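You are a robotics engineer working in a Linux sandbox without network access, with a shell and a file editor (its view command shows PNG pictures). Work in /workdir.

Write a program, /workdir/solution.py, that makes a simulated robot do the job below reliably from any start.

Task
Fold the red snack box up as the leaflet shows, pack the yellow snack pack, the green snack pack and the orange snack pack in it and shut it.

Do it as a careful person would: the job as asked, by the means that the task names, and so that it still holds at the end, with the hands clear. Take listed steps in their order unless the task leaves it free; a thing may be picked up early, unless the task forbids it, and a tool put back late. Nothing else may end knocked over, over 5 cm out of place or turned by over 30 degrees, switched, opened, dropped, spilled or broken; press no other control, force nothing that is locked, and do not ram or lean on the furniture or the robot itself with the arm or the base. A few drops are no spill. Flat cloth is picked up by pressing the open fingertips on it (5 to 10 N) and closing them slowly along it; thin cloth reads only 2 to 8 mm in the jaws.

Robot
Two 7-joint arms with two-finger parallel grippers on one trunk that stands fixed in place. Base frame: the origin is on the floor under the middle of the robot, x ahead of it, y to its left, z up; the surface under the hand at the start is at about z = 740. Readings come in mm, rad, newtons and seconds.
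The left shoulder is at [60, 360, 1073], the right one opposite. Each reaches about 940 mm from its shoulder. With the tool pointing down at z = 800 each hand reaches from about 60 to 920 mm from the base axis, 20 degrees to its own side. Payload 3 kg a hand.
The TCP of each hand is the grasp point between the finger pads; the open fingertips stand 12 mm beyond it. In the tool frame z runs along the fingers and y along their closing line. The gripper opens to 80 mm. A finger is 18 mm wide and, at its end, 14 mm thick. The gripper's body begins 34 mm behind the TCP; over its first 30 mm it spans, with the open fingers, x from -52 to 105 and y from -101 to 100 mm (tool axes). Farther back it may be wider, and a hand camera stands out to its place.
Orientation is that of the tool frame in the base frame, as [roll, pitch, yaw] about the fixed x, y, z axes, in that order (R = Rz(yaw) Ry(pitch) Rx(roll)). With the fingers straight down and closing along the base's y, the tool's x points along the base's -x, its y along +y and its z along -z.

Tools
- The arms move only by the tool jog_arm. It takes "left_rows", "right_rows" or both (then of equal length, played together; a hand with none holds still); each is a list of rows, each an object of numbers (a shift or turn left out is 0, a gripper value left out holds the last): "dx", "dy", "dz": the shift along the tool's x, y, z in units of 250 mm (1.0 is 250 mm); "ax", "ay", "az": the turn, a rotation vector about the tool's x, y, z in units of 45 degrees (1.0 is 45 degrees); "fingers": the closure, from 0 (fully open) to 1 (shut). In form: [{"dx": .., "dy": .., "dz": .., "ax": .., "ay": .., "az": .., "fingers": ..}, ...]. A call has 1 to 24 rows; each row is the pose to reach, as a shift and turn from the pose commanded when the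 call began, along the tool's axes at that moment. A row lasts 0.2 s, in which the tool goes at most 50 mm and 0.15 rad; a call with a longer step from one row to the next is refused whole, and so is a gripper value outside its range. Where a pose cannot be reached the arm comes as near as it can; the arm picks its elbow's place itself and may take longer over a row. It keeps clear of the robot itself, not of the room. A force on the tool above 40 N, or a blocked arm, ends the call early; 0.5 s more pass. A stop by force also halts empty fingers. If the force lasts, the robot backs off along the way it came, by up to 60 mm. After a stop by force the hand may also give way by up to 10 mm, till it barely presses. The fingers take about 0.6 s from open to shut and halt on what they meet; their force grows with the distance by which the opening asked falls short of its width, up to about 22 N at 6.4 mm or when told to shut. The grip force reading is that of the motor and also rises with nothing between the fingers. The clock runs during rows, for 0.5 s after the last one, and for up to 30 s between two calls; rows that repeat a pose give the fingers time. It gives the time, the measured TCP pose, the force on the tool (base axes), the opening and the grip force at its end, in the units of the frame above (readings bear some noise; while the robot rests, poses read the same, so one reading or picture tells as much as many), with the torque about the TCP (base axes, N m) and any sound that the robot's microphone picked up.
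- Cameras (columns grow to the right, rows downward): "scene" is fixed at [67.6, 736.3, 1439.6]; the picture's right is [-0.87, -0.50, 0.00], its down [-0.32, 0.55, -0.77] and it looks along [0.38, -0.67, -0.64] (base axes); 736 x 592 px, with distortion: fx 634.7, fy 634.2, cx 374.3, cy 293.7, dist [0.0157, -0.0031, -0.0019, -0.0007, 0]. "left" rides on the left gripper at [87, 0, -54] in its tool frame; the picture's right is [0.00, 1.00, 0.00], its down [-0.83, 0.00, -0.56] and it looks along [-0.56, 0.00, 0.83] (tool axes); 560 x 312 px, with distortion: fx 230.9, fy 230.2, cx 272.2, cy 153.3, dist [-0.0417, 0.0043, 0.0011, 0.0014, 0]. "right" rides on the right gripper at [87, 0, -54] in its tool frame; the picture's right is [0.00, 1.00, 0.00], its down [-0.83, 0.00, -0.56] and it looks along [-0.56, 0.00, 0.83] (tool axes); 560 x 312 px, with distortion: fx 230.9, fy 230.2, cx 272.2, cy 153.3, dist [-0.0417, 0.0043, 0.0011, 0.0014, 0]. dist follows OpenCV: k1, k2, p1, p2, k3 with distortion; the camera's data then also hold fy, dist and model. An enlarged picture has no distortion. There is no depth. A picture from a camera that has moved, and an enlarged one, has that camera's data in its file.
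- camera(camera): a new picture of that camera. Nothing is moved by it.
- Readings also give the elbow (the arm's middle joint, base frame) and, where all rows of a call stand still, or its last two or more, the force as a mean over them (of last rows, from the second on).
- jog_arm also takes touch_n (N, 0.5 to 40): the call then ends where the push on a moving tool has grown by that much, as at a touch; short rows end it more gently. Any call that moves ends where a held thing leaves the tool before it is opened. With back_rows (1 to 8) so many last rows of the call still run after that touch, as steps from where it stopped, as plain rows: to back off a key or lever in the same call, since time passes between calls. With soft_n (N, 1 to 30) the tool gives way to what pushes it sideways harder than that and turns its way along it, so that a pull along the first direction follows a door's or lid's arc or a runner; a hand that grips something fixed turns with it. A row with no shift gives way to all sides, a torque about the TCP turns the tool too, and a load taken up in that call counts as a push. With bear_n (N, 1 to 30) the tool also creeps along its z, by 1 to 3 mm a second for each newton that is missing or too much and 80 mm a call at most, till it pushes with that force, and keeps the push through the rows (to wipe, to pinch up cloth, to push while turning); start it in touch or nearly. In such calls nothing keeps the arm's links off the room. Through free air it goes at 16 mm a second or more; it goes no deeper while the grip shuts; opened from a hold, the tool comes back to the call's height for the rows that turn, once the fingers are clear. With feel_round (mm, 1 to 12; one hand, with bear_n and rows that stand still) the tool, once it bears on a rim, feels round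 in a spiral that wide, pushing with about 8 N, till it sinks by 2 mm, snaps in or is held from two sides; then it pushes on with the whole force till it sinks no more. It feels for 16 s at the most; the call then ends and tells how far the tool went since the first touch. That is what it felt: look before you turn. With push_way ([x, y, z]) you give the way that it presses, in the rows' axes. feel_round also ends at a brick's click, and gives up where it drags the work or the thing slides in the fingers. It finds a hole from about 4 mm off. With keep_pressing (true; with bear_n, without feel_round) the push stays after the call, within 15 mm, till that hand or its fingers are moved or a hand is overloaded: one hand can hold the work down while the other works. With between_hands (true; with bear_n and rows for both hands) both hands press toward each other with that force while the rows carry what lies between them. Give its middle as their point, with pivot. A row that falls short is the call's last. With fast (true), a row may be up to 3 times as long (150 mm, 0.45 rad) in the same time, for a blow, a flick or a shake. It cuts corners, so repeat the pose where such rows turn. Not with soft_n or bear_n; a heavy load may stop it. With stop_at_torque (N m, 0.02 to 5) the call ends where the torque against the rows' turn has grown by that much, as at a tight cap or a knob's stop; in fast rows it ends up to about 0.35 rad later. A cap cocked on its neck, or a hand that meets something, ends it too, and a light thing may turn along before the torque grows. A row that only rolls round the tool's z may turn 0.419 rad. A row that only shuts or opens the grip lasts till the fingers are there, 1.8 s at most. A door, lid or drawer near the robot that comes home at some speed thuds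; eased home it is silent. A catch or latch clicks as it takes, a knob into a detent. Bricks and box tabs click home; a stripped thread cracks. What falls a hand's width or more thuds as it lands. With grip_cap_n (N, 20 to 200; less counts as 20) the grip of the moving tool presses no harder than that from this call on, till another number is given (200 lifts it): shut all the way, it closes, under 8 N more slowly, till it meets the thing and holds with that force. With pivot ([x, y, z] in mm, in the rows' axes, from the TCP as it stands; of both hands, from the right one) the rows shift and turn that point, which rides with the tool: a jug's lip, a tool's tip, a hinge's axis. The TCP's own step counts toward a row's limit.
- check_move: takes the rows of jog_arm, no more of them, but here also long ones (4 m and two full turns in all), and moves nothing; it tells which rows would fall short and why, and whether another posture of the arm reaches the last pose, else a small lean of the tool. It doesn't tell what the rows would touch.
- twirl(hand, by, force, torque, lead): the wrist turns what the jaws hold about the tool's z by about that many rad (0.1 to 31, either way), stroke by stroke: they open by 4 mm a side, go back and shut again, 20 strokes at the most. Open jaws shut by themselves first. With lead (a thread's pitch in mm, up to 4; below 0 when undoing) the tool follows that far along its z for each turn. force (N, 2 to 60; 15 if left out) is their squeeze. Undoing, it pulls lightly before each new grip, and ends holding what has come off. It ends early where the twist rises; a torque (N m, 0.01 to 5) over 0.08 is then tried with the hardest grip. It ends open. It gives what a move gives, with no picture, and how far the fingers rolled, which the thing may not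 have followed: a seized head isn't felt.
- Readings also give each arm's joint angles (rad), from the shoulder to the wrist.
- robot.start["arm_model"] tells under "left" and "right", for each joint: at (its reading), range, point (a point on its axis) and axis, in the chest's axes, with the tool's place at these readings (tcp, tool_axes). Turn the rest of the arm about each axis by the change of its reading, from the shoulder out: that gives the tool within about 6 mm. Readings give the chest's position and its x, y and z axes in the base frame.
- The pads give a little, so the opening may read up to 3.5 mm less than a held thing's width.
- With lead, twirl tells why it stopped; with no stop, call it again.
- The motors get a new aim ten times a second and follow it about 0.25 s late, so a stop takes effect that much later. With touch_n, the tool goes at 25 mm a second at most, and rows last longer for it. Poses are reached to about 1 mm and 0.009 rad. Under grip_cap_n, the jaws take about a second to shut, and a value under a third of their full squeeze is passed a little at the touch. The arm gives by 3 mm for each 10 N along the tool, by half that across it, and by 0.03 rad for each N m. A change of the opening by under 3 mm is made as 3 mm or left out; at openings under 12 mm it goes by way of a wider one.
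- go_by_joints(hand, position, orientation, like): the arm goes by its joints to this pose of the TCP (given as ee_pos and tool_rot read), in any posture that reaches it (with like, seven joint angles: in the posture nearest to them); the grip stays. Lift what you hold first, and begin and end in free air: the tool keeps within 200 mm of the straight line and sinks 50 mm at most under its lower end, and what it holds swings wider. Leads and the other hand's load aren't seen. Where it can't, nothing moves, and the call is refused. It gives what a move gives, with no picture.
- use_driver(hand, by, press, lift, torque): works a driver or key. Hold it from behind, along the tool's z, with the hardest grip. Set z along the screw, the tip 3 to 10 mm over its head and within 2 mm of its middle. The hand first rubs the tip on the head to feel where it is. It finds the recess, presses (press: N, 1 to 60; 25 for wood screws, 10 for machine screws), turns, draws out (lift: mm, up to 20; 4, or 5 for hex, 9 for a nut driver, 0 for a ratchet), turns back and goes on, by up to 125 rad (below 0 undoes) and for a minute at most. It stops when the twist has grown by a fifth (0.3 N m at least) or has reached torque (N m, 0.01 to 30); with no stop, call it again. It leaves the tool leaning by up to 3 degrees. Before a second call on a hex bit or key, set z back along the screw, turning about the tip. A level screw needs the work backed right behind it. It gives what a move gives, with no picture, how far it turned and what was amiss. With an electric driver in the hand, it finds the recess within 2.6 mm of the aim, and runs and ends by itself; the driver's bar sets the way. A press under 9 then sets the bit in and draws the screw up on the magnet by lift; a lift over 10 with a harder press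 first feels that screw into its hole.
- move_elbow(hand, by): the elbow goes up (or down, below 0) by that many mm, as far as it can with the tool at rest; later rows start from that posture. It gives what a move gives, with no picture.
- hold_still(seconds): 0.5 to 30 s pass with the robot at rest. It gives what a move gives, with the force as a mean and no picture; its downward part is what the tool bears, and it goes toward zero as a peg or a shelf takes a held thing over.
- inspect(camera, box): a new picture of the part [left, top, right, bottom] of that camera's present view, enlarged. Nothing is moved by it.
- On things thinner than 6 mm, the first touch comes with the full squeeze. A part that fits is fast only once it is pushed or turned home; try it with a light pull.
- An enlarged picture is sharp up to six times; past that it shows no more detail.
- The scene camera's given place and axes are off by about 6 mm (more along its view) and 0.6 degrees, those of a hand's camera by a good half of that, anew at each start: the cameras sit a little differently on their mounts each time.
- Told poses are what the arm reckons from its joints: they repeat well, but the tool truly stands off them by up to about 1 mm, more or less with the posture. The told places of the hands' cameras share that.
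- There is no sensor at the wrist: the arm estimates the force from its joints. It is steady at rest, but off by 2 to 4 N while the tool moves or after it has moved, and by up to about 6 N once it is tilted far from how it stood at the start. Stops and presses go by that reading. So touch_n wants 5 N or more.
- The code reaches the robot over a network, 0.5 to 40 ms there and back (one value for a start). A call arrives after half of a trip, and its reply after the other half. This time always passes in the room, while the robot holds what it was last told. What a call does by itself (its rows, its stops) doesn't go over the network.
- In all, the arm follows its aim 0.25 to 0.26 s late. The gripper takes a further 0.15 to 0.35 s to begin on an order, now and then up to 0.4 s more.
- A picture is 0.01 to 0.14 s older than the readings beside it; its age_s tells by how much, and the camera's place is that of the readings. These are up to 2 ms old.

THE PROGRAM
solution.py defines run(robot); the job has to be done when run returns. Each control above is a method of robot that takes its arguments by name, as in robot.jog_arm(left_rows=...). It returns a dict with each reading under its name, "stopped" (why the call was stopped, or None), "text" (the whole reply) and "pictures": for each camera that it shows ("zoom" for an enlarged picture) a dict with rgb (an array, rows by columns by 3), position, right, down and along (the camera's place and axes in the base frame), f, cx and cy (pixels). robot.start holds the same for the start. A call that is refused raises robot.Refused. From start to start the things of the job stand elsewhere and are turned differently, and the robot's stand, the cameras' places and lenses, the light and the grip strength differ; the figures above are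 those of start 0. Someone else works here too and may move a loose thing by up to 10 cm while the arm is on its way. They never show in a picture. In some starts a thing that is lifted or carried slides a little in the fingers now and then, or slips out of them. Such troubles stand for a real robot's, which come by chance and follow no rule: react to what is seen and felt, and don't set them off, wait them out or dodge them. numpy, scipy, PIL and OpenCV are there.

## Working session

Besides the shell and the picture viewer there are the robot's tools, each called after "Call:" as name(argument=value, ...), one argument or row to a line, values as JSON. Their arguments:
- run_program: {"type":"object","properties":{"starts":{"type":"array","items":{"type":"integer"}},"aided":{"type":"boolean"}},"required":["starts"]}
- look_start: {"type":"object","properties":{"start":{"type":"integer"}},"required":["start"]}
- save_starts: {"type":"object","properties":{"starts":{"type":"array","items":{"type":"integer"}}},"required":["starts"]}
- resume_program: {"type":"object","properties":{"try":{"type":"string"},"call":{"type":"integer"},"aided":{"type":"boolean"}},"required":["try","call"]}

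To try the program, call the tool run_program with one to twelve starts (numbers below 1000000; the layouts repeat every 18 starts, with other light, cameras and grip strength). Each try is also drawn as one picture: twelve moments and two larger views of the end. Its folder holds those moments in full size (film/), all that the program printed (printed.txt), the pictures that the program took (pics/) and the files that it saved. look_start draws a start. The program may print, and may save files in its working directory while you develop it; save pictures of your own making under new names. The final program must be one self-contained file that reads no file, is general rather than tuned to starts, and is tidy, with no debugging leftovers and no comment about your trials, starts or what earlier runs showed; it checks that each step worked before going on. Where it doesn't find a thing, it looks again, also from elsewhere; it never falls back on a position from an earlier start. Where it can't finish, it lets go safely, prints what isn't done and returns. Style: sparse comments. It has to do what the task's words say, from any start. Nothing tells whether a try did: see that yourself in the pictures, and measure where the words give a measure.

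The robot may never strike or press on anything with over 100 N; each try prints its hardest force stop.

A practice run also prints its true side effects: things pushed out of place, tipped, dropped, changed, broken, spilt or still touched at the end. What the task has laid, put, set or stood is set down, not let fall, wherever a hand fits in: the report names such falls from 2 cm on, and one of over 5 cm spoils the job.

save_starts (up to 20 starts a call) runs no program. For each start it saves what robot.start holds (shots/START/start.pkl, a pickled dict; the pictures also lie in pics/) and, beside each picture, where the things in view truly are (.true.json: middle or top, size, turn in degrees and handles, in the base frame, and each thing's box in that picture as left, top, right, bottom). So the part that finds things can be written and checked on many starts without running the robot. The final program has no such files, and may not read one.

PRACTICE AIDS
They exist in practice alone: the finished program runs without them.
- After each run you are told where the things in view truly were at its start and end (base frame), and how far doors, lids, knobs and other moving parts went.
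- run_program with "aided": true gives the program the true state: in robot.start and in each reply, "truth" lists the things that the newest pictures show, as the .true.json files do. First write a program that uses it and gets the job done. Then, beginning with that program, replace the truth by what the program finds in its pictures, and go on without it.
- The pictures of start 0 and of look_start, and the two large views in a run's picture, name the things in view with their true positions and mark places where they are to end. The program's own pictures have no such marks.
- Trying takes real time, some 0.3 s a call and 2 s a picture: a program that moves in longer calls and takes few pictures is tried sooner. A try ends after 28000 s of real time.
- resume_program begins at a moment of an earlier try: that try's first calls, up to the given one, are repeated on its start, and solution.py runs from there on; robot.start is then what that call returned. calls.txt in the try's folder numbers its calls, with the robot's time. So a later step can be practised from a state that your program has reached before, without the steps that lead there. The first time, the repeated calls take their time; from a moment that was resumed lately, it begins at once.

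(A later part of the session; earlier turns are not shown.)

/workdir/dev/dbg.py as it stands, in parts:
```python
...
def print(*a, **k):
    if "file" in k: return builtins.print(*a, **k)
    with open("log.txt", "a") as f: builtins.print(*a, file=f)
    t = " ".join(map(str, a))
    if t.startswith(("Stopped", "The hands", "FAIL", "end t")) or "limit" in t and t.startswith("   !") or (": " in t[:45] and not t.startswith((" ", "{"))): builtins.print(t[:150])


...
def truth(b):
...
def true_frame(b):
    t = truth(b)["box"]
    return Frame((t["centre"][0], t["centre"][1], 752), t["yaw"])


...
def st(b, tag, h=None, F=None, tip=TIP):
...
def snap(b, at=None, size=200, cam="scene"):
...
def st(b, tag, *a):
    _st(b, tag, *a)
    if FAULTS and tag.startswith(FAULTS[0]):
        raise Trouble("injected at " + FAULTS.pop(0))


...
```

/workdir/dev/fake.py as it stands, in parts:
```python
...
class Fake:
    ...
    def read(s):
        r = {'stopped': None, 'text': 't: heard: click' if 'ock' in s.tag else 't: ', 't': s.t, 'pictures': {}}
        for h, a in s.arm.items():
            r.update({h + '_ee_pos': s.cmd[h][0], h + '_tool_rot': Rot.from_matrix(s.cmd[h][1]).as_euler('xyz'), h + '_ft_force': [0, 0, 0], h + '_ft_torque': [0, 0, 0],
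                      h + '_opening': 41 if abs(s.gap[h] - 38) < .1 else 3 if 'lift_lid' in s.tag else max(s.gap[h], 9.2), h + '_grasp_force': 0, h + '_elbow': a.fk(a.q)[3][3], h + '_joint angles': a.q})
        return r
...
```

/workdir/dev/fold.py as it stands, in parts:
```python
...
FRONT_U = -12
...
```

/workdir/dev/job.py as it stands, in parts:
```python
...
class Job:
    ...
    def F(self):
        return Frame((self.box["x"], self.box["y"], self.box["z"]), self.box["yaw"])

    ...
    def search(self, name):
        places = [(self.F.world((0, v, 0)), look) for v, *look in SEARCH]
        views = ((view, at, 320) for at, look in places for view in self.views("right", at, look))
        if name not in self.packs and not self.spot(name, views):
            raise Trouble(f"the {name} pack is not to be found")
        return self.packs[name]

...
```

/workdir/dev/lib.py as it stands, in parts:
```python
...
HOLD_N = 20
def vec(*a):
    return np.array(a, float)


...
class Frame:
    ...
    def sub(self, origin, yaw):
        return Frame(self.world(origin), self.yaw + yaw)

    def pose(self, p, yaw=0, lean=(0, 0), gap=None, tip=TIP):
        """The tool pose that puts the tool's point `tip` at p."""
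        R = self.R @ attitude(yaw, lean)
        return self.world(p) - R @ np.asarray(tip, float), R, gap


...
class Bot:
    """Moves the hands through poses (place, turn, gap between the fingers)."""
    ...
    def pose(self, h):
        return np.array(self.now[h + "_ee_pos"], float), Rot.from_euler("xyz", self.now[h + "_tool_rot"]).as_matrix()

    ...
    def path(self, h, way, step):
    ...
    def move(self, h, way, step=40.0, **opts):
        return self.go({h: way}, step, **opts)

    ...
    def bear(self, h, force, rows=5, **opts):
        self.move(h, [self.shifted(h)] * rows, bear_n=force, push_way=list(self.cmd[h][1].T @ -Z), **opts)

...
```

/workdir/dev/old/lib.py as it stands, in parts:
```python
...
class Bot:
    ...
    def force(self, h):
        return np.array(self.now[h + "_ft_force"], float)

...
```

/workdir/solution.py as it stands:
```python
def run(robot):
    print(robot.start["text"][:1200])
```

Call:
resume_program(
  try="085_start123",
  call=153,
)

```text
start 123: the program ran to its end; ended at 346 s after 0 calls; force stops 1, the hardest at 68 N; side effects: order is still touched; order inner is still touched; order lid is still touched; picture: runs/087_start123/film.png
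truly, at the start (base frame, mm): red snack box middle [445.0, 213.0, 753.0], turned 0.0 degrees; yellow snack pack middle [603.0, -126.0, 762.0], turned -65.0 degrees; red snack box inside top [445.0, 215.0, 755.0], turned 0.0 degrees; green snack pack middle [458.0, -53.0, 762.0], turned 3.0 degrees; orange snack pack middle [361.0, -113.0, 762.0], turned -90.0 degrees; red snack box right side middle [556.0, 214.0, 753.0], turned to 0.0 degrees (shut 90.0, open 0.0); order box board middle [445.0, 220.0, 746.0], turned -90.0 degrees; red snack box back wall middle [445.0, 330.0, 753.0], turned to -0.0 degrees (shut 90.0, open 0.0); red snack box right back ear middle [556.0, 329.0, 753.0], turned to 0.0 degrees (shut 90.0, open 0.0); red snack box front wall middle [445.0, 97.0, 753.0], turned to -0.0 degrees (shut 90.0, open 0.0); red snack box right front ear middle [556.0, 96.0, 753.0], turned to -0.0 degrees (shut 90.0, open 0.0); red snack box left side middle [334.0, 213.0, 753.0], turned to 0.0 degrees (shut 90.0, open 0.0); red snack box wall top middle [445.0, 69.0, 753.0], turned to -0.0 degrees (shut 90.0, open 0.0); red snack box left back ear middle [334.0, 329.0, 753.0], turned to 0.0 degrees (shut 90.0, open 0.0); red snack box inner wall middle [445.0, 42.0, 753.0], turned to 0.0 degrees (shut 90.0, open 0.0); order box leaflet middle [789.0, 185.0, 873.0], turned -82.0 degrees
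truly, at the end (base frame, mm): red snack box middle [401.0, 217.0, 754.0], turned -1.0 degrees; yellow snack pack middle [603.0, -126.0, 762.0], turned -65.0 degrees; red snack box inside top [401.0, 218.0, 755.0], turned -1.0 degrees; green snack pack middle [458.0, -53.0, 762.0], turned 3.0 degrees; orange snack pack middle [361.0, -113.0, 762.0], turned -90.0 degrees; red snack box back wall middle [404.0, 333.0, 753.0], turned to 0.0 degrees (shut 90.0, open 0.0); red snack box inner wall middle [398.0, 52.0, 787.0], turned to 2.1 degrees (shut 90.0, open 0.0); red snack box right back ear middle [462.0, 304.0, 778.0], turned to 89.3 degrees (shut 90.0, open 0.0); red snack box wall top middle [399.0, 77.0, 774.0], turned to 2.2 degrees (shut 90.0, open 0.0); red snack box left back ear middle [345.0, 307.0, 777.0], turned to 88.8 degrees (shut 90.0, open 0.0); red snack box front wall middle [399.0, 102.0, 763.0], turned to 22.9 degrees (shut 90.0, open 0.0); red snack box lid middle [406.0, 444.0, 753.0], turned to 0.0 degrees (shut 90.0, open 0.0); red snack box left front ear middle [343.0, 129.0, 777.0], turned to 89.2 degrees (shut 90.0, open 0.0); red snack box right front ear middle [457.0, 127.0, 778.0], turned to 89.1 degrees (shut 90.0, open 0.0); order box board middle [445.0, 220.0, 746.0], turned -90.0 degrees; red snack box right lid wing middle [507.0, 445.0, 754.0], turned to 0.2 degrees (shut 90.0, open 0.0)
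truly, parts that move: red snack box right side turns from 90 (shut) to 0 (open) degrees: 0 at the start, 0 to 155.2 on the way, 90.7 at the end; red snack box back wall turns from 90 (shut) to 0 (open) degrees: -0 at the start, -0.9 to 0.3 on the way, 0 at the end; red snack box right back ear turns from 90 (shut) to 0 (open) degrees: 0 at the start, -60.4 to 153.6 on the way, 89.3 at the end; red snack box front wall turns from 90 (shut) to 0 (open) degrees: -0 at the start, -1.4 to 45 on the way, 22.9 at the end; red snack box right front ear turns from 90 (shut) to 0 (open) degrees: -0 at the start, -52.7 to 153.7 on the way, 89.1 at the end; red snack box left side turns from 90 (shut) to 0 (open) degrees: 0 at the start, 0 to 158.8 on the way, 91.9 at the end; red snack box wall top turns from 90 (shut) to 0 (open) degrees: -0 at the start, -0.1 to 9.3 on the way, 2.2 at the end; red snack box left back ear turns from 90 (shut) to 0 (open) degrees: 0 at the start, -71.8 to 153.3 on the way, 88.8 at the end
t: 345.5
left_ee_pos: [420.8, 345.2, 767.4]
left_tool_rot: [-3.14, -0.003, -0.026]
left_ft_force: [-0.1, -1.7, -0.9]
left_ft_torque: [0.17, 0.02, -0.02]
left_opening: 80.0
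left_grasp_force: 0.0
left_joint angles: [-0.97, 0.461, 0.745, 2.677, -1.236, 0.325, -2.231]
left_elbow: [215.9, 488.8, 1328.9]
right_ee_pos: [386.3, 20.5, 788.3]
right_tool_rot: [2.732, 0.002, 3.12]
right_ft_force: [-2.0, -0.2, -2.0]
right_ft_torque: [0.15, -0.02, 0.22]
right_opening: 0.0
right_grasp_force: 18.2
right_joint angles: [0.094, 0.572, 0.567, 2.505, -0.457, -0.103, 1.031]
right_elbow: [285.0, -294.0, 1300.9]
right joints allow a turn about the tool's z of: [2.443, -5.411]
chest position: [0.1, -0.2, 1072.8]
chest axes: [[1.0, -0.0001, 0.0001], [0.0001, 1.0, 0.0002], [-0.0001, -0.0002, 1.0]]
stops so far: 1, the hardest at 68 N
stopped in row 11 (left hand): the force on the tool passed its limit at 68 N (the readings are from after the stop); the commanded pose is now the measured one
```

```bash
cd /workdir/runs && python3 - <<'EOF'
import glob,re,os
for d in sorted(glob.glob('0[5-9]*')):
    f=d+'/log.txt' if os.path.exists(d+'/log.txt') else d+'/printed.txt'
    if not os.path.exists(f): continue
    L=open(f).read().split('\n'); step=''
    for i,l in enumerate(L):
        if l.startswith('==='): step=l[4:24]
        m=re.search(r'row (\d+) \((\w+) hand\).*limit at (\d+)',l)
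        if m and (l.startswith('   !') or not os.path.exists(d+'/log.txt') and d>='070'):
            prev=[x for x in L[:i] if x and not x.startswith(' ')][-1:] or ['']
            print(d[:3],d[9:],step,'|',m.group(2),m.group(3),'row',m.group(1),'| after',prev[0].split(' t=')[0][:22])
EOF
for d in 072* 074*; do echo $d; tail -n +1330 $d/solution.py | tail -32 | grep -v "^RESUME" | cut -c1-160; done | tail -75
```

```text
052 3 fold the sides call  | left 40 row 6 | after === fold the sides cal
052 3 lock the front wall  | left 40 row 4 | after === lock the front wal
052 3 lock the front wall  | right 40 row 4 | after === lock the front wal
053 17 lock the front wall  | right 68 row 1 | after palm
053 3 fold the sides call  | left 40 row 1 | after FAIL call 59
055 0 lock the front wall  | left 40 row 1 | after palm
055 0 pack the snacks call | right 40 row 12 | after offset 0 72
055 3 draw the blank clear | left 41 row 2 | after SEE#12 l share 0.99 at
055 5 fold the sides call  | right 40 row 6 | after SEE#12 l share 0.98 at
055 5 lock the front wall  | right 45 row 2 | after roll
055 5 lock the front wall  | right 47 row 2 | after roll
059 0 lock the front wall  | right 40 row 6 | after SEE#0 l share 0.86 at 
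063 6 pack the snacks call | right 40 row 12 | after offset 0 72
063 7 draw the blank clear | left 40 row 10 | after SEE#10 l share 1.00 at
063 7 lock the front wall  | left 45 row 9 | after out
064 1 pack the snacks call | right 40 row 12 | after offset 0 72
064 11 pack the snacks call | right 40 row 12 | after offset 0 72
064 12 lock the front wall  | right 40 row 7 | after === lock the front wal
064 12 lock the front wall  | left 40 row 1 | after FAIL call 151
068 15 fold the sides call  | left 40 row 6 | after === fold the sides cal
070 108  | right 40 row 6 | after 
070 109  | right 40 row 2 | after 
070 111  | left 40 row 13 | after 
072 109  | right 40 row 1 | after wait
072 109  | right 40 row 1 | after in
073 109 lock the front wall  | left 40 row 3 | after down9
073 109 lock the front wall  | left 40 row 2 | after down9
073 111 lock the front wall  | left 40 row 11 | after out
075 116  | right 42 row 23 | after 
076 3 draw the blank clear | left 40 row 2 | after SEE#10 l share 1.00 at
083 0 fold the wings and t | left 40 row 8 | after SEE#41 l share 1.00 at
083 15 draw the blank clear | left 40 row 2 | after dragged
083 2 fold the sides call  | right 40 row 6 | after SEE#12 l share 0.89 at
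083 3 fold the wings and t | left 40 row 8 | after SEE#34 l share 0.99 at
083 5 fold the sides call  | right 40 row 6 | after SEE#12 l share 0.95 at
087 123  | left 68 row 11 | after stops so far: 1, the h
072_start109
074_start109
```

```bash
cd /workdir/runs && for d in 083* 076* 063_start7 073_start111; do echo -n "$d: "; sed -n '/=== lock the front/,/^55 /p' $d/log.txt | grep -E "^(in z0|52|out|under|55)" | head -5 | sed -E 's/ t=[0-9]+ \[[^]]*\]//; s/ gap [0-9./]*N//; s/ box [0-9]+,/ y/; s/,75[0-9] y-?[0-9]+ t[0-9]//; s/  */ /g' | paste -sd'|' | cut -c1-330; done
```

```text
083_start0: in z0=0.3 F[-1.1 -9.9 1.7] y97 |52 F[ 0.8 -1.4 0.1] y98 FW=17 WT=52 IW=14|out F[-0.6 2.2 0.2] y98 FW=2 WT=22 IW=-1|under F[0.5 0.5 0.1] y98 FW=12 WT=38 IW=6|55 F[ 0.6 -1.4 -0.6] y98 FW=27 WT=48 IW=9 BW=2
083_start15: in z0=0.0 F[-1.4 -9.5 2.4] y214 |52 F[ 0.2 -2.2 0.1] y215 FW=45 WT=8 IW=7|out F[-0.9 1.2 0.7] y215 FW=18 WT=1 IW=1|under F[-0.6 -6.1 4. ] y215 FW=30 WT=8 IW=7|55 F[-2. -0.7 -1.3] y215 FW=49
083_start2: in z0=-0.2 F[ -0.3 -11. 3.4] y238 |52 F[ 0.1 -3.8 1.4] y239 FW=45 WT=9 IW=8|out F[ 0.6 -0.8 0.3] y239 FW=18 WT=1 IW=1|under F[-1.8 -9.1 6.1] y240 FW=29 WT=8 IW=7|55 F[ 1.1 -2.6 1.6] y240 FW=49
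083_start3: in z0=0.5 F[-0.8 -9.3 1.3] y216 LID=0|52 F[-0.2 -4.5 -1.2] y217 FW=17 WT=51 IW=14|out F[ 0.6 -1.3 -0.2] y217 FW=3 WT=21 IW=-1|under F[-1.1 -2.1 -2.1] y217 FW=11 WT=38 IW=6|55 F[-1.6 -4.4 -2. ] y217 FW=27 WT=46 IW=9
083_start5: in z0=-0.2 F[ -1.2 -11.3 4.7] y155 |52 F[ 2. -3.2 2.9] y155 FW=17 WT=52 IW=14|out F[-0.1 -1.5 2.5] y155 FW=3 WT=22 IW=-0|under F[-0.1 -4.8 1.3] y155 FW=12 WT=39 IW=6|55 F[-2.5 -4.2 1.3] y155 FW=25 WT=49 IW=9 BW=2
083_start7: in z0=-0.0 F[-0.6 -8.6 0.7] y164 |52 F[ 1.3 -4.2 2.5] y165 FW=17 WT=52 IW=14|out F[ 1.5 -2.1 2.2] y165 FW=3 WT=22 IW=-1|under F[ 0.1 -2.7 3.8] y164 FW=11 WT=40 IW=7|55 F[-1.4 -2.9 0.6] y164 FW=26 WT=49 IW=9
076_start1: in z0=-0.1 F[-1.5 -9.7 2.6] y146 FW=0|52 F[-2.3 -5.2 -1.3] y146 FW=44 WT=9 IW=8|out F[-0.2 -0.1 1.2] y146 FW=18 WT=1 IW=1|under F[-2.7 -7.9 3.4] y146 FW=29 WT=8 IW=7|55 F[ 0.2 -4.1 -0.7] y146 FW=48
076_start115: in z0=-0.5 F[ 0.1 -10.1 3.6] y162 |52 F[ 0.3 -4. 1.3] y162 FW=16 WT=51 IW=13|out F[-0.3 0. 1. ] y162 FW=2 WT=22 IW=-1|under F[ 0.5 -2. -0.8] y162 FW=10 WT=39 IW=7|55 F[-1.7 -3.1 0.1] y162 FW=25 WT=50 IW=10
076_start117: in z0=-0.3 F[ 1.3 -8.7 2.5] y156 |52 F[ 0.7 -3.4 3.3] y156 FW=17 WT=51 IW=14|out F[1.3 0.5 2.3] y156 FW=3 WT=21 IW=-1|under F[ 0.3 -2. 0.8] y156 FW=12 WT=38 IW=6|55 F[ 0.9 -3.8 3. ] y156 FW=27 WT=47 IW=9
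076_start2: in z0=0.1 F[ -0.2 -10.2 3.7] y243 |52 F[-0.1 -3.1 1.4] y244 FW=17 WT=52 IW=14|out F[ 0.9 -2. 0.1] y244 FW=3 WT=22 IW=-0|under F[-0.1 -2.8 2.6] y244 FW=11 WT=38 IW=6|55 F[ 0.1 -3. 1. ] y244 FW=26 WT=48 IW=9 BW=2
076_start3: in z0=0.5 F[ -0.8 -10. 1.6] y213 |52 F[-1.8 -5.4 -1.2] y213 FW=18 WT=50 IW=14|out F[-0.2 -1.4 -0.4] y213 FW=3 WT=21 IW=-1|under F[-1.2 -3.2 -1. ] y213 FW=12 WT=38 IW=6|55 F[-0.4 -4.1 -3.2] y213 FW=27 WT=47 IW=9
076_start5: in z0=-0.5 F[ -1.5 -10.9 7.2] y153 |52 F[ 1. -3.9 1. ] y154 FW=18 WT=50 IW=14|out F[-1.4 -1.1 1.2] y154 FW=3 WT=20 IW=-1|under F[-0.2 -3. 1.7] y154 FW=12 WT=37 IW=6|55 F[-1.1 -4.5 1.4] y154 FW=28 WT=46 IW=9
063_start7: in z0=-0.0 F[ 1.8 -8.5 2.7] y155 |52 F[-0.3 -0.2 3.2] y155 WT=15|out F[-0.8 -1.1 1.7] y155 |in z0=-0.2 F[ 1.7 -10.1 4.8] y158 FW=-0|52 F[-1. -5. 3.3] y158 FW=24 WT=46 IW=12
073_start111: in z0=0.0 F[ -0.4 -10.1 3.9] y215 FW=-0|52 F[ 0. -2.6 -0.5] y215 FW=45 WT=9 IW=8|out F[-0.5 0.1 0.1] y215 FW=18 WT=1 IW=1|under F[ 1.7 -4.5 3.1] y217 FW=31 WT=6 IW=6|55 F[ 2.3 -3.5 1.6] y217 FW=48 WT=8 IW=7
```

```bash
cd /workdir/dev && cat > e7.py <<'EOF'


def run(robot):
    b = Bot(robot); h = "right"
    b.bear("left", HOLD_N, keep_pressing=True); b.holder = "left"
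    snap(b, (400, 200, 780), 250); G = true_frame(b)
    st(b, "start", h, G, (0, 14, 12))
    OLD = [(-193, 11, -10), (-183, 21, -20), (-171, 34, -25), (-164, 43, -27)]
    NEW = [(-193, 11, -10), (-183, 21, -20), (-174, 35.5, -25), (-166.5, 45, -27)]
    for name, W, dv, slow in (("new", NEW, 0, 1), ("new", NEW, 2, 1), ("new", NEW, 2, 0), ("new", NEW, 2, 0), ("new", NEW, 2, 0), ("old", OLD, 0, 1), ("old", OLD, 2, 1), ("old", OLD, 2, 0), ("old", OLD, 2, 0), ("old", OLD, 2, 0)):
        snap(b, (400, 200, 780), 250); F = true_frame(b).sub((0, dv, 0), 0)
        outer = lambda v, z, lean=0: F.pose((FRONT_U, v, z), 0, (0, lean), 0, (0, 14, 12))
        out = []
        try:
            if slow:
                b.move(h, [outer(*W[0])], 4)
                for p, q in zip(W, W[1:]):
                    for k in (1 / 3, 2 / 3, 1):
                        b.move(h, [outer(*(vec(*p) + (vec(*q) - p) * k))], 2); out.append("%.0f" % np.linalg.norm(b.force(h)))
            else:
                b.move(h, [outer(*w) for w in W], 4); out.append("%.0f" % np.linalg.norm(b.force(h)))
        except Trouble as e:
            print("trouble", e)
        y0 = F.o[1] - dv
        b.move(h, [outer(*w) for w in W[::-1]] + [outer(-205, 8)], 8)
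        snap(b, (400, 200, 780), 250); T = truth(b)
        print("%s: dv %d F %s slip %.1f FW %.0f WT %.0f %s" % (name, dv, " ".join(out), true_frame(b).o[1] - y0, T["front wall"]["now"], T["wall top"]["now"], ""))
EOF
cat lib.py see.py fold.py pack.py lid.py job.py dbg.py e7.py > ../solution.py
```

```text
(no output)
```

Call:
resume_program(
  try="085_start123",
  call=152,
  aided=true,
)

```text
start 123: the program ran to its end; ended at 432 s after 79 calls; force stops 0; side effects: order is still touched; order lid is still touched; picture: runs/088_start123/film.png
truly, at the start (base frame, mm): red snack box middle [445.0, 213.0, 753.0], turned 0.0 degrees; yellow snack pack middle [603.0, -126.0, 762.0], turned -65.0 degrees; red snack box inside top [445.0, 215.0, 755.0], turned 0.0 degrees; green snack pack middle [458.0, -53.0, 762.0], turned 3.0 degrees; orange snack pack middle [361.0, -113.0, 762.0], turned -90.0 degrees; red snack box right side middle [556.0, 214.0, 753.0], turned to 0.0 degrees (shut 90.0, open 0.0); order box board middle [445.0, 220.0, 746.0], turned -90.0 degrees; red snack box back wall middle [445.0, 330.0, 753.0], turned to -0.0 degrees (shut 90.0, open 0.0); red snack box right back ear middle [556.0, 329.0, 753.0], turned to 0.0 degrees (shut 90.0, open 0.0); red snack box front wall middle [445.0, 97.0, 753.0], turned to -0.0 degrees (shut 90.0, open 0.0); red snack box right front ear middle [556.0, 96.0, 753.0], turned to -0.0 degrees (shut 90.0, open 0.0); red snack box left side middle [334.0, 213.0, 753.0], turned to 0.0 degrees (shut 90.0, open 0.0); red snack box wall top middle [445.0, 69.0, 753.0], turned to -0.0 degrees (shut 90.0, open 0.0); red snack box left back ear middle [334.0, 329.0, 753.0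], turned to 0.0 degrees (shut 90.0, open 0.0); red snack box inner wall middle [445.0, 42.0, 753.0], turned to 0.0 degrees (shut 90.0, open 0.0); order box leaflet middle [789.0, 185.0, 873.0], turned -82.0 degrees
truly, at the end (base frame, mm): red snack box middle [403.0, 216.0, 753.0], turned -1.0 degrees; yellow snack pack middle [603.0, -126.0, 762.0], turned -65.0 degrees; red snack box inside top [403.0, 218.0, 755.0], turned -1.0 degrees; green snack pack middle [458.0, -53.0, 762.0], turned 3.0 degrees; orange snack pack middle [361.0, -113.0, 762.0], turned -90.0 degrees; red snack box back wall middle [405.0, 332.0, 753.0], turned to -0.0 degrees (shut 90.0, open 0.0); red snack box inner wall middle [400.0, 49.0, 781.0], turned to 1.4 degrees (shut 90.0, open 0.0); red snack box right back ear middle [463.0, 304.0, 778.0], turned to 89.3 degrees (shut 90.0, open 0.0); red snack box wall top middle [400.0, 75.0, 771.0], turned to 1.4 degrees (shut 90.0, open 0.0); red snack box left back ear middle [346.0, 306.0, 777.0], turned to 88.9 degrees (shut 90.0, open 0.0); red snack box lid middle [407.0, 443.0, 753.0], turned to 0.0 degrees (shut 90.0, open 0.0); red snack box front wall middle [401.0, 101.0, 762.0], turned to 19.0 degrees (shut 90.0, open 0.0); order box board middle [445.0, 220.0, 746.0], turned -90.0 degrees; red snack box right lid wing middle [508.0, 445.0, 754.0], turned to 0.2 degrees (shut 90.0, open 0.0); red snack box left front ear middle [345.0, 128.0, 777.0], turned to 89.2 degrees (shut 90.0, open 0.0); red snack box right front ear middle [458.0, 126.0, 778.0], turned to 89.1 degrees (shut 90.0, open 0.0)
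truly, parts that move: red snack box right side turns from 90 (shut) to 0 (open) degrees: 0 at the start, 0 to 155.2 on the way, 90.7 at the end; red snack box back wall turns from 90 (shut) to 0 (open) degrees: -0 at the start, -0.9 to 0.3 on the way, -0 at the end; red snack box right back ear turns from 90 (shut) to 0 (open) degrees: 0 at the start, -60.4 to 153.6 on the way, 89.3 at the end; red snack box front wall turns from 90 (shut) to 0 (open) degrees: -0 at the start, -1.4 to 45 on the way, 19 at the end; red snack box right front ear turns from 90 (shut) to 0 (open) degrees: -0 at the start, -52.7 to 153.7 on the way, 89.1 at the end; red snack box left side turns from 90 (shut) to 0 (open) degrees: 0 at the start, 0 to 158.8 on the way, 91.9 at the end; red snack box wall top turns from 90 (shut) to 0 (open) degrees: -0 at the start, -0.1 to 11 on the way, 1.4 at the end; red snack box left back ear turns from 90 (shut) to 0 (open) degrees: 0 at the start, -71.8 to 153.3 on the way, 88.9 at the end
new: dv 0 F 2 1 2 4 4 3 3 4 5 slip 0.0 FW 19 WT 1 
new: dv 2 F 2 3 5 5 5 2 6 6 3 slip 0.0 FW 19 WT 1 
new: dv 2 F 5 slip 0.0 FW 19 WT 1 
new: dv 2 F 4 slip 0.0 FW 18 WT 1 
new: dv 2 F 4 slip 0.0 FW 19 WT 1 
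old: dv 0 F 2 2 2 6 10 10 9 9 9 slip 0.0 FW 19 WT 1 
old: dv 2 F 3 1 4 9 10 12 10 8 6 slip 0.0 FW 19 WT 1 
old: dv 2 F 5 slip 0.0 FW 19 WT 1 
old: dv 2 F 7 slip 0.0 FW 19 WT 1 
old: dv 2 F 6 slip 0.0 FW 19 WT 1
```

```bash
head -2 /workdir/runs/088*/log.txt | cut -c1-200
```

```text
start t=344 [ -12.3 -205.     8.3] F[-1.3  1.1 -0.1] gap 0.0/18N box 402,216,753 y-1 t0 fS=91 nFE=89 fFE=89 nBE=89 fBE=89 FW=18
new: dv 0 F 2 1 2 4 4 3 3 4 5 slip 0.0 FW 19 WT 1 
```

```bash
cd /workdir/runs && python3 - <<'EOF'
import glob,re,numpy as np
for d in sorted(glob.glob('083*')+glob.glob('076*')+glob.glob('068*')+glob.glob('064*')):
    out=[]
    for l in open(d+'/log.txt'):
        m=re.match(r'(in z0\S*|up|top|held) t=\d+ \[[^]]*\] F\[([^]]*)\] gap 0',l)
        if m:
            F=np.array(m.group(2).split(),float); k=m.group(1)[:2]
            a=re.findall(r'(nS|fS|nW|fW|FL)=(\d+)',l)
            if k=='in': out.append('| in %2.0f'%np.hypot(*F[:2]))
            if k=='up': out.append('up %2.0f %s'%(np.hypot(*F[:2]),a[0][1] if a else '--'))
            if k=='to': out.append('top %2.0f'%np.hypot(*F[:2]))
    print(d[:3],d[9:].ljust(3),' '.join(out))
EOF
```

```text
064 1   | in  7 up  8 47 top  4 | in  6 up  8 52 top  4 | in  8 | in 10 up 13 46 top  4 | in 10 up  9 49 top  5 | in 13 up 12 51 top  2
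064 10  | in 11 up 12 49 top  6 | in 10 up 10 52 top  5 | in 10 | in 10 up 13 42 top  1 | in 11 up 11 50 top  4 | in 15 up 13 52 top  6
064 11  | in  6 up  9 47 top  4 | in 10 up  9 52 top  5 | in  9 | in  6 up 10 44 top  1 | in  9 up 12 49 top  1 | in 14 up 12 52 top  1
064 12  | in  7 up  8 48 top  0 | in  9 up 10 52 top  5
064 8   | in  6 up 11 46 top  1 | in 10 up 10 53 top  4 | in 11 | in  9 up 11 45 top  2 | in 13 up 10 50 top  4 | in 16 up 13 52 top  3
064 9   | in  8 up 10 49 top  2 | in  9 up  8 51 top  5 | in 10 | in  7 up 12 44 top  2 | in 10 up 10 48 top  3 | in 15 up 14 51 top  3
068 12  | in  7 up  6 47 top  1 | in 11 up 11 52 top  6 | in 10 | in 10 up 12 44 top  3 | in 11 up 12 50 top  1 | in 12 up 14 51 top  1
068 13  | in  6 up 10 46 top  4 | in  7 up  8 52 top  6 | in 12 | in  9 up 11 43 top  4 | in 11 up 12 50 top  5 | in 16 up 12 53 top  3
068 14  | in  8 up  9 46 top  5 | in  8 up  8 52 top  5 | in 13 | in 11 up 13 44 top  1 | in 11 up 13 49 top  3 | in 14 up 11 51 top  2
068 15  | in  7 up  9 47 top  6 | in  7 up  8 52 top  7 | in 10 | in  8 up 12 45 top  1 | in 10 up 11 49 top  3 | in 16 up 14 51 top  2
068 16  | in  9 up 10 48 top  4 | in  8 up  6 52 top  5 | in  6 | in 10 up 11 43 top  1 | in  6 up  8 48 top  3 | in 12 up 13 50 top  0
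068 20  | in  7 up 10 46 top  7 | in  9 up  8 52 top  2 | in 10 | in 13 up 13 44 top  1 | in 10 up 11 49 top  2 | in 16 up 12 51 top  5
068 23  | in  3 up  6 45 top  6 | in 11 up  8 53 top  3 | in  9 | in  8 up 12 44 top  1 | in 12 up 11 51 top  2 | in 11 up 12 51 top  4
076 1   | in  6 up  7 48 top  6 | in  7 up  6 51 top  6 | in 10
076 115 | in  9 up  9 48 top  4 | in  7 up  8 51 top  5 | in 10
076 117 | in  4 up  7 46 top  2 | in  8 up  9 51 top  6 | in  9
076 2   | in  7 up  8 47 top  6 | in  9 up 10 52 top  5 | in 10
076 3   | in  3 up  8 45 top  6 | in 12 up  8 51 top  3 | in 10
076 5   | in  6 up  9 45 top  3 | in  9 up  7 53 top  5 | in 11
083 0   | in  5 up  9 46 top  3 | in 11 up  8 52 top  8 | in 10 | in 10 up 11 44 top  3 | in 15 up 13 49 top  4 | in 19 up 14 52 top  6
083 15  | in  8 up  9 48 top  4 | in  7 up  8 52 top  6 | in 10 | in 12 up 13 46 top  1 | in 11 up 11 50 top  4 | in 18 up 14 52 top  4
083 2   | in  7 up  7 47 top  4 | in  9 up  8 51 top  4 | in 11 | in  8 up 11 44 top  1 | in 12 up 11 51 top  2 | in 17 up 11 53 top  4
083 3   | in  5 up  8 46 top  5 | in  8 up  9 51 top  7 | in  9 | in  5 up  9 38 top  2 | in 14 up 12 49 top  5 | in 21 up 15 54 top  3
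083 5   | in  6 up  9 46 top  3 | in  9 up  7 53 top  6 | in 11 | in  9 up 11 39 top  1 | in 13 up 10 51 top  2 | in 11 up 11 51 top  4
083 7   | in  6 up 10 48 top  5 | in  8 up 10 52 top  7 | in  9 | in  4 up  9 39 top  3 | in 12 up 11 50 top  5 | in 19 up 13 53 top  3
```

```bash
cd /workdir/dev && ls && cat fin.py && cat b.sh
```

```text
b.sh
bb.sh
build.sh
d1.py
dbg.py
e5.py
e6.py
e7.py
ed0.py
ed1.py
ed2.py
ed3.py
ed4.py
eq.py
fake.py
fin.py
fold.py
job.py
k1.py
k2.py
k3.py
k4.py
k5.py
k6.py
k7.py
k8.py
lay.py
leaflet.png
lib.py
lid.py
main.py
mont.py
old
p1.py
p2.py
p3.py
pack.py
plotlay.py
s1.py
see.py
showlay.py
truepose.pkl
util.py
v0.py
v1.py
v10.py
v11.py
v12.py
v13.py
v14.py
v15.py
v2.py
v3.py
v4.py
v5.py
v6.py
v7.py
v8.py
v9.py
vv.py
063: starts 2,3,6,7 shut OK (2: final look failed); 1: box not found at start; 5: push pack out of reach. to fix: see log.txt of 063
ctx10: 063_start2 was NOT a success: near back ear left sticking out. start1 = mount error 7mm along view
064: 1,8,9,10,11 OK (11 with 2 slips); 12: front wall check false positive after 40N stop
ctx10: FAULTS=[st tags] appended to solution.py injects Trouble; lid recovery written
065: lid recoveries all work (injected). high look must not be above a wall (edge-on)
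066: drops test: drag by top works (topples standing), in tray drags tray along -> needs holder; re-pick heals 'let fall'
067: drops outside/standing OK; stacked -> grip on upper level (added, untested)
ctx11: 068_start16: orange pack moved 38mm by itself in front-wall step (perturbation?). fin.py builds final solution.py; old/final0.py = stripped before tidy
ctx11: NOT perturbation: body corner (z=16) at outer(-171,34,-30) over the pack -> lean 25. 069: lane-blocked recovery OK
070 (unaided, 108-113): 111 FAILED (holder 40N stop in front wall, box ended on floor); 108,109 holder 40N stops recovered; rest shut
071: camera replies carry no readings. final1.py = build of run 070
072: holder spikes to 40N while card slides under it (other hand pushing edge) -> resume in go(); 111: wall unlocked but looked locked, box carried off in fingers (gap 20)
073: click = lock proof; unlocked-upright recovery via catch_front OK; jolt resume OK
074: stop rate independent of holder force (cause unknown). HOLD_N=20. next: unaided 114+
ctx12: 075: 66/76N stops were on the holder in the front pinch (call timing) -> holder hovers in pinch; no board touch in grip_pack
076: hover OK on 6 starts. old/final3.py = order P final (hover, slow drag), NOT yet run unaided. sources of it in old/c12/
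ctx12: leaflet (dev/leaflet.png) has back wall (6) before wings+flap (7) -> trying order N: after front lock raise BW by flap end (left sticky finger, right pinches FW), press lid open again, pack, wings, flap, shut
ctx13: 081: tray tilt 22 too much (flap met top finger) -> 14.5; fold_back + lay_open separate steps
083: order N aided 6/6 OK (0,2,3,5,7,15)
084: fold_back faults (in/up/flat) recovered; tray slid 70mm after the mid-arc fault (cause not shown)
final4.py = order N; next unaided 120+
085 (unaided final4, 120-125): 6 shut; 123: 68N stop + green slip; 125: lid -13 on the way
solution.py may be a probe; restore with cp old/final4.py ../solution.py or fin.py
"""Builds the final solution.py without the debug calls."""
import re, ast, sys
src = "".join(open(f).read() for f in "lib.py see.py fold.py pack.py lid.py job.py".split())
DBG = r"(?:tp2|snap|st|seen|rep|tp|fail|mark|finish)\(|print\(\"goal\"|print\(\"offset\"|print\(self\.b\.mounts|self\.trace\(|steps = resume\("
out = []
for line in src.split("\n"):
    if re.match(r"\s*(%s)" % DBG, line):
        continue
    line = re.sub(r"; (%s).*$" % DBG, "", line)
    out.append(line)
text = "\n".join(out).rstrip("\n") + "\n"
ast.parse(text)
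open(sys.argv[1] if len(sys.argv) > 1 else "../solution.py", "w").write(text)
tree = ast.parse(text)
defined = {n.name for n in ast.walk(tree) if isinstance(n, (ast.FunctionDef, ast.ClassDef))} | {n.id for n in ast.walk(tree) if isinstance(n, ast.Name) and isinstance(n.ctx, ast.Store)}
defined |= {a.arg for n in ast.walk(tree) if isinstance(n, ast.arguments) for a in n.args + n.kwonlyargs + [x for x in (n.vararg, n.kwarg) if x]}
defined |= {(a.asname or a.name) for n in ast.walk(tree) if isinstance(n, (ast.Import, ast.ImportFrom)) for a in n.names}
defined |= {n.name for n in ast.walk(tree) if isinstance(n, ast.ExceptHandler) and n.name}
used = {n.id for n in ast.walk(tree) if isinstance(n, ast.Name) and isinstance(n.ctx, ast.Load)} | {n.attr for n in ast.walk(tree) if isinstance(n, ast.Attribute)}
import builtins
print("unused:", sorted(defined - used - {"_", "run", "__init__"}))
print("undefined:", sorted({n.id for n in ast.walk(tree) if isinstance(n, ast.Name)} - defined - set(dir(builtins))))
for f in ast.walk(tree):
    if isinstance(f, ast.FunctionDef):
        loads = {n.id for n in ast.walk(f) if isinstance(n, ast.Name) and isinstance(n.ctx, ast.Load)}
        stores = {n.id for n in ast.walk(f) if isinstance(n, ast.Name) and isinstance(n.ctx, ast.Store)} | {a.arg for a in f.args.args}
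        if stores - loads - {"_", "self"}: print("  unused in", f.name, stores - loads - {"_", "self"})
lines = text.split("\n")
print(len(lines), "lines;", sum(len(l) > 120 for l in lines), "over 120;", sum(len(l) > 130 for l in lines), "over 130; semicolons:", [i + 1 for i, l in enumerate(lines) if "; " in l and '"""' not in l and "#" not in l])
#!/bin/bash
# b.sh [run step] [until]: debug build, optionally resuming a step of a run
cd /workdir/dev
cat lib.py see.py fold.py pack.py lid.py job.py dbg.py main.py > ../solution.py
if [ -n "$1" ]; then
  d=$(ls -d ../runs/$1* | head -1)
  echo "RESUME = $(grep "'step': '$2" $d/states.txt | head -1 | cut -c8-)" >> ../solution.py
  grep "=== $2" $d/log.txt $d/printed.txt -h -s
fi
[ -n "$3" ] && echo "UNTIL = '$3'" >> ../solution.py
python3 -m py_compile ../solution.py
```

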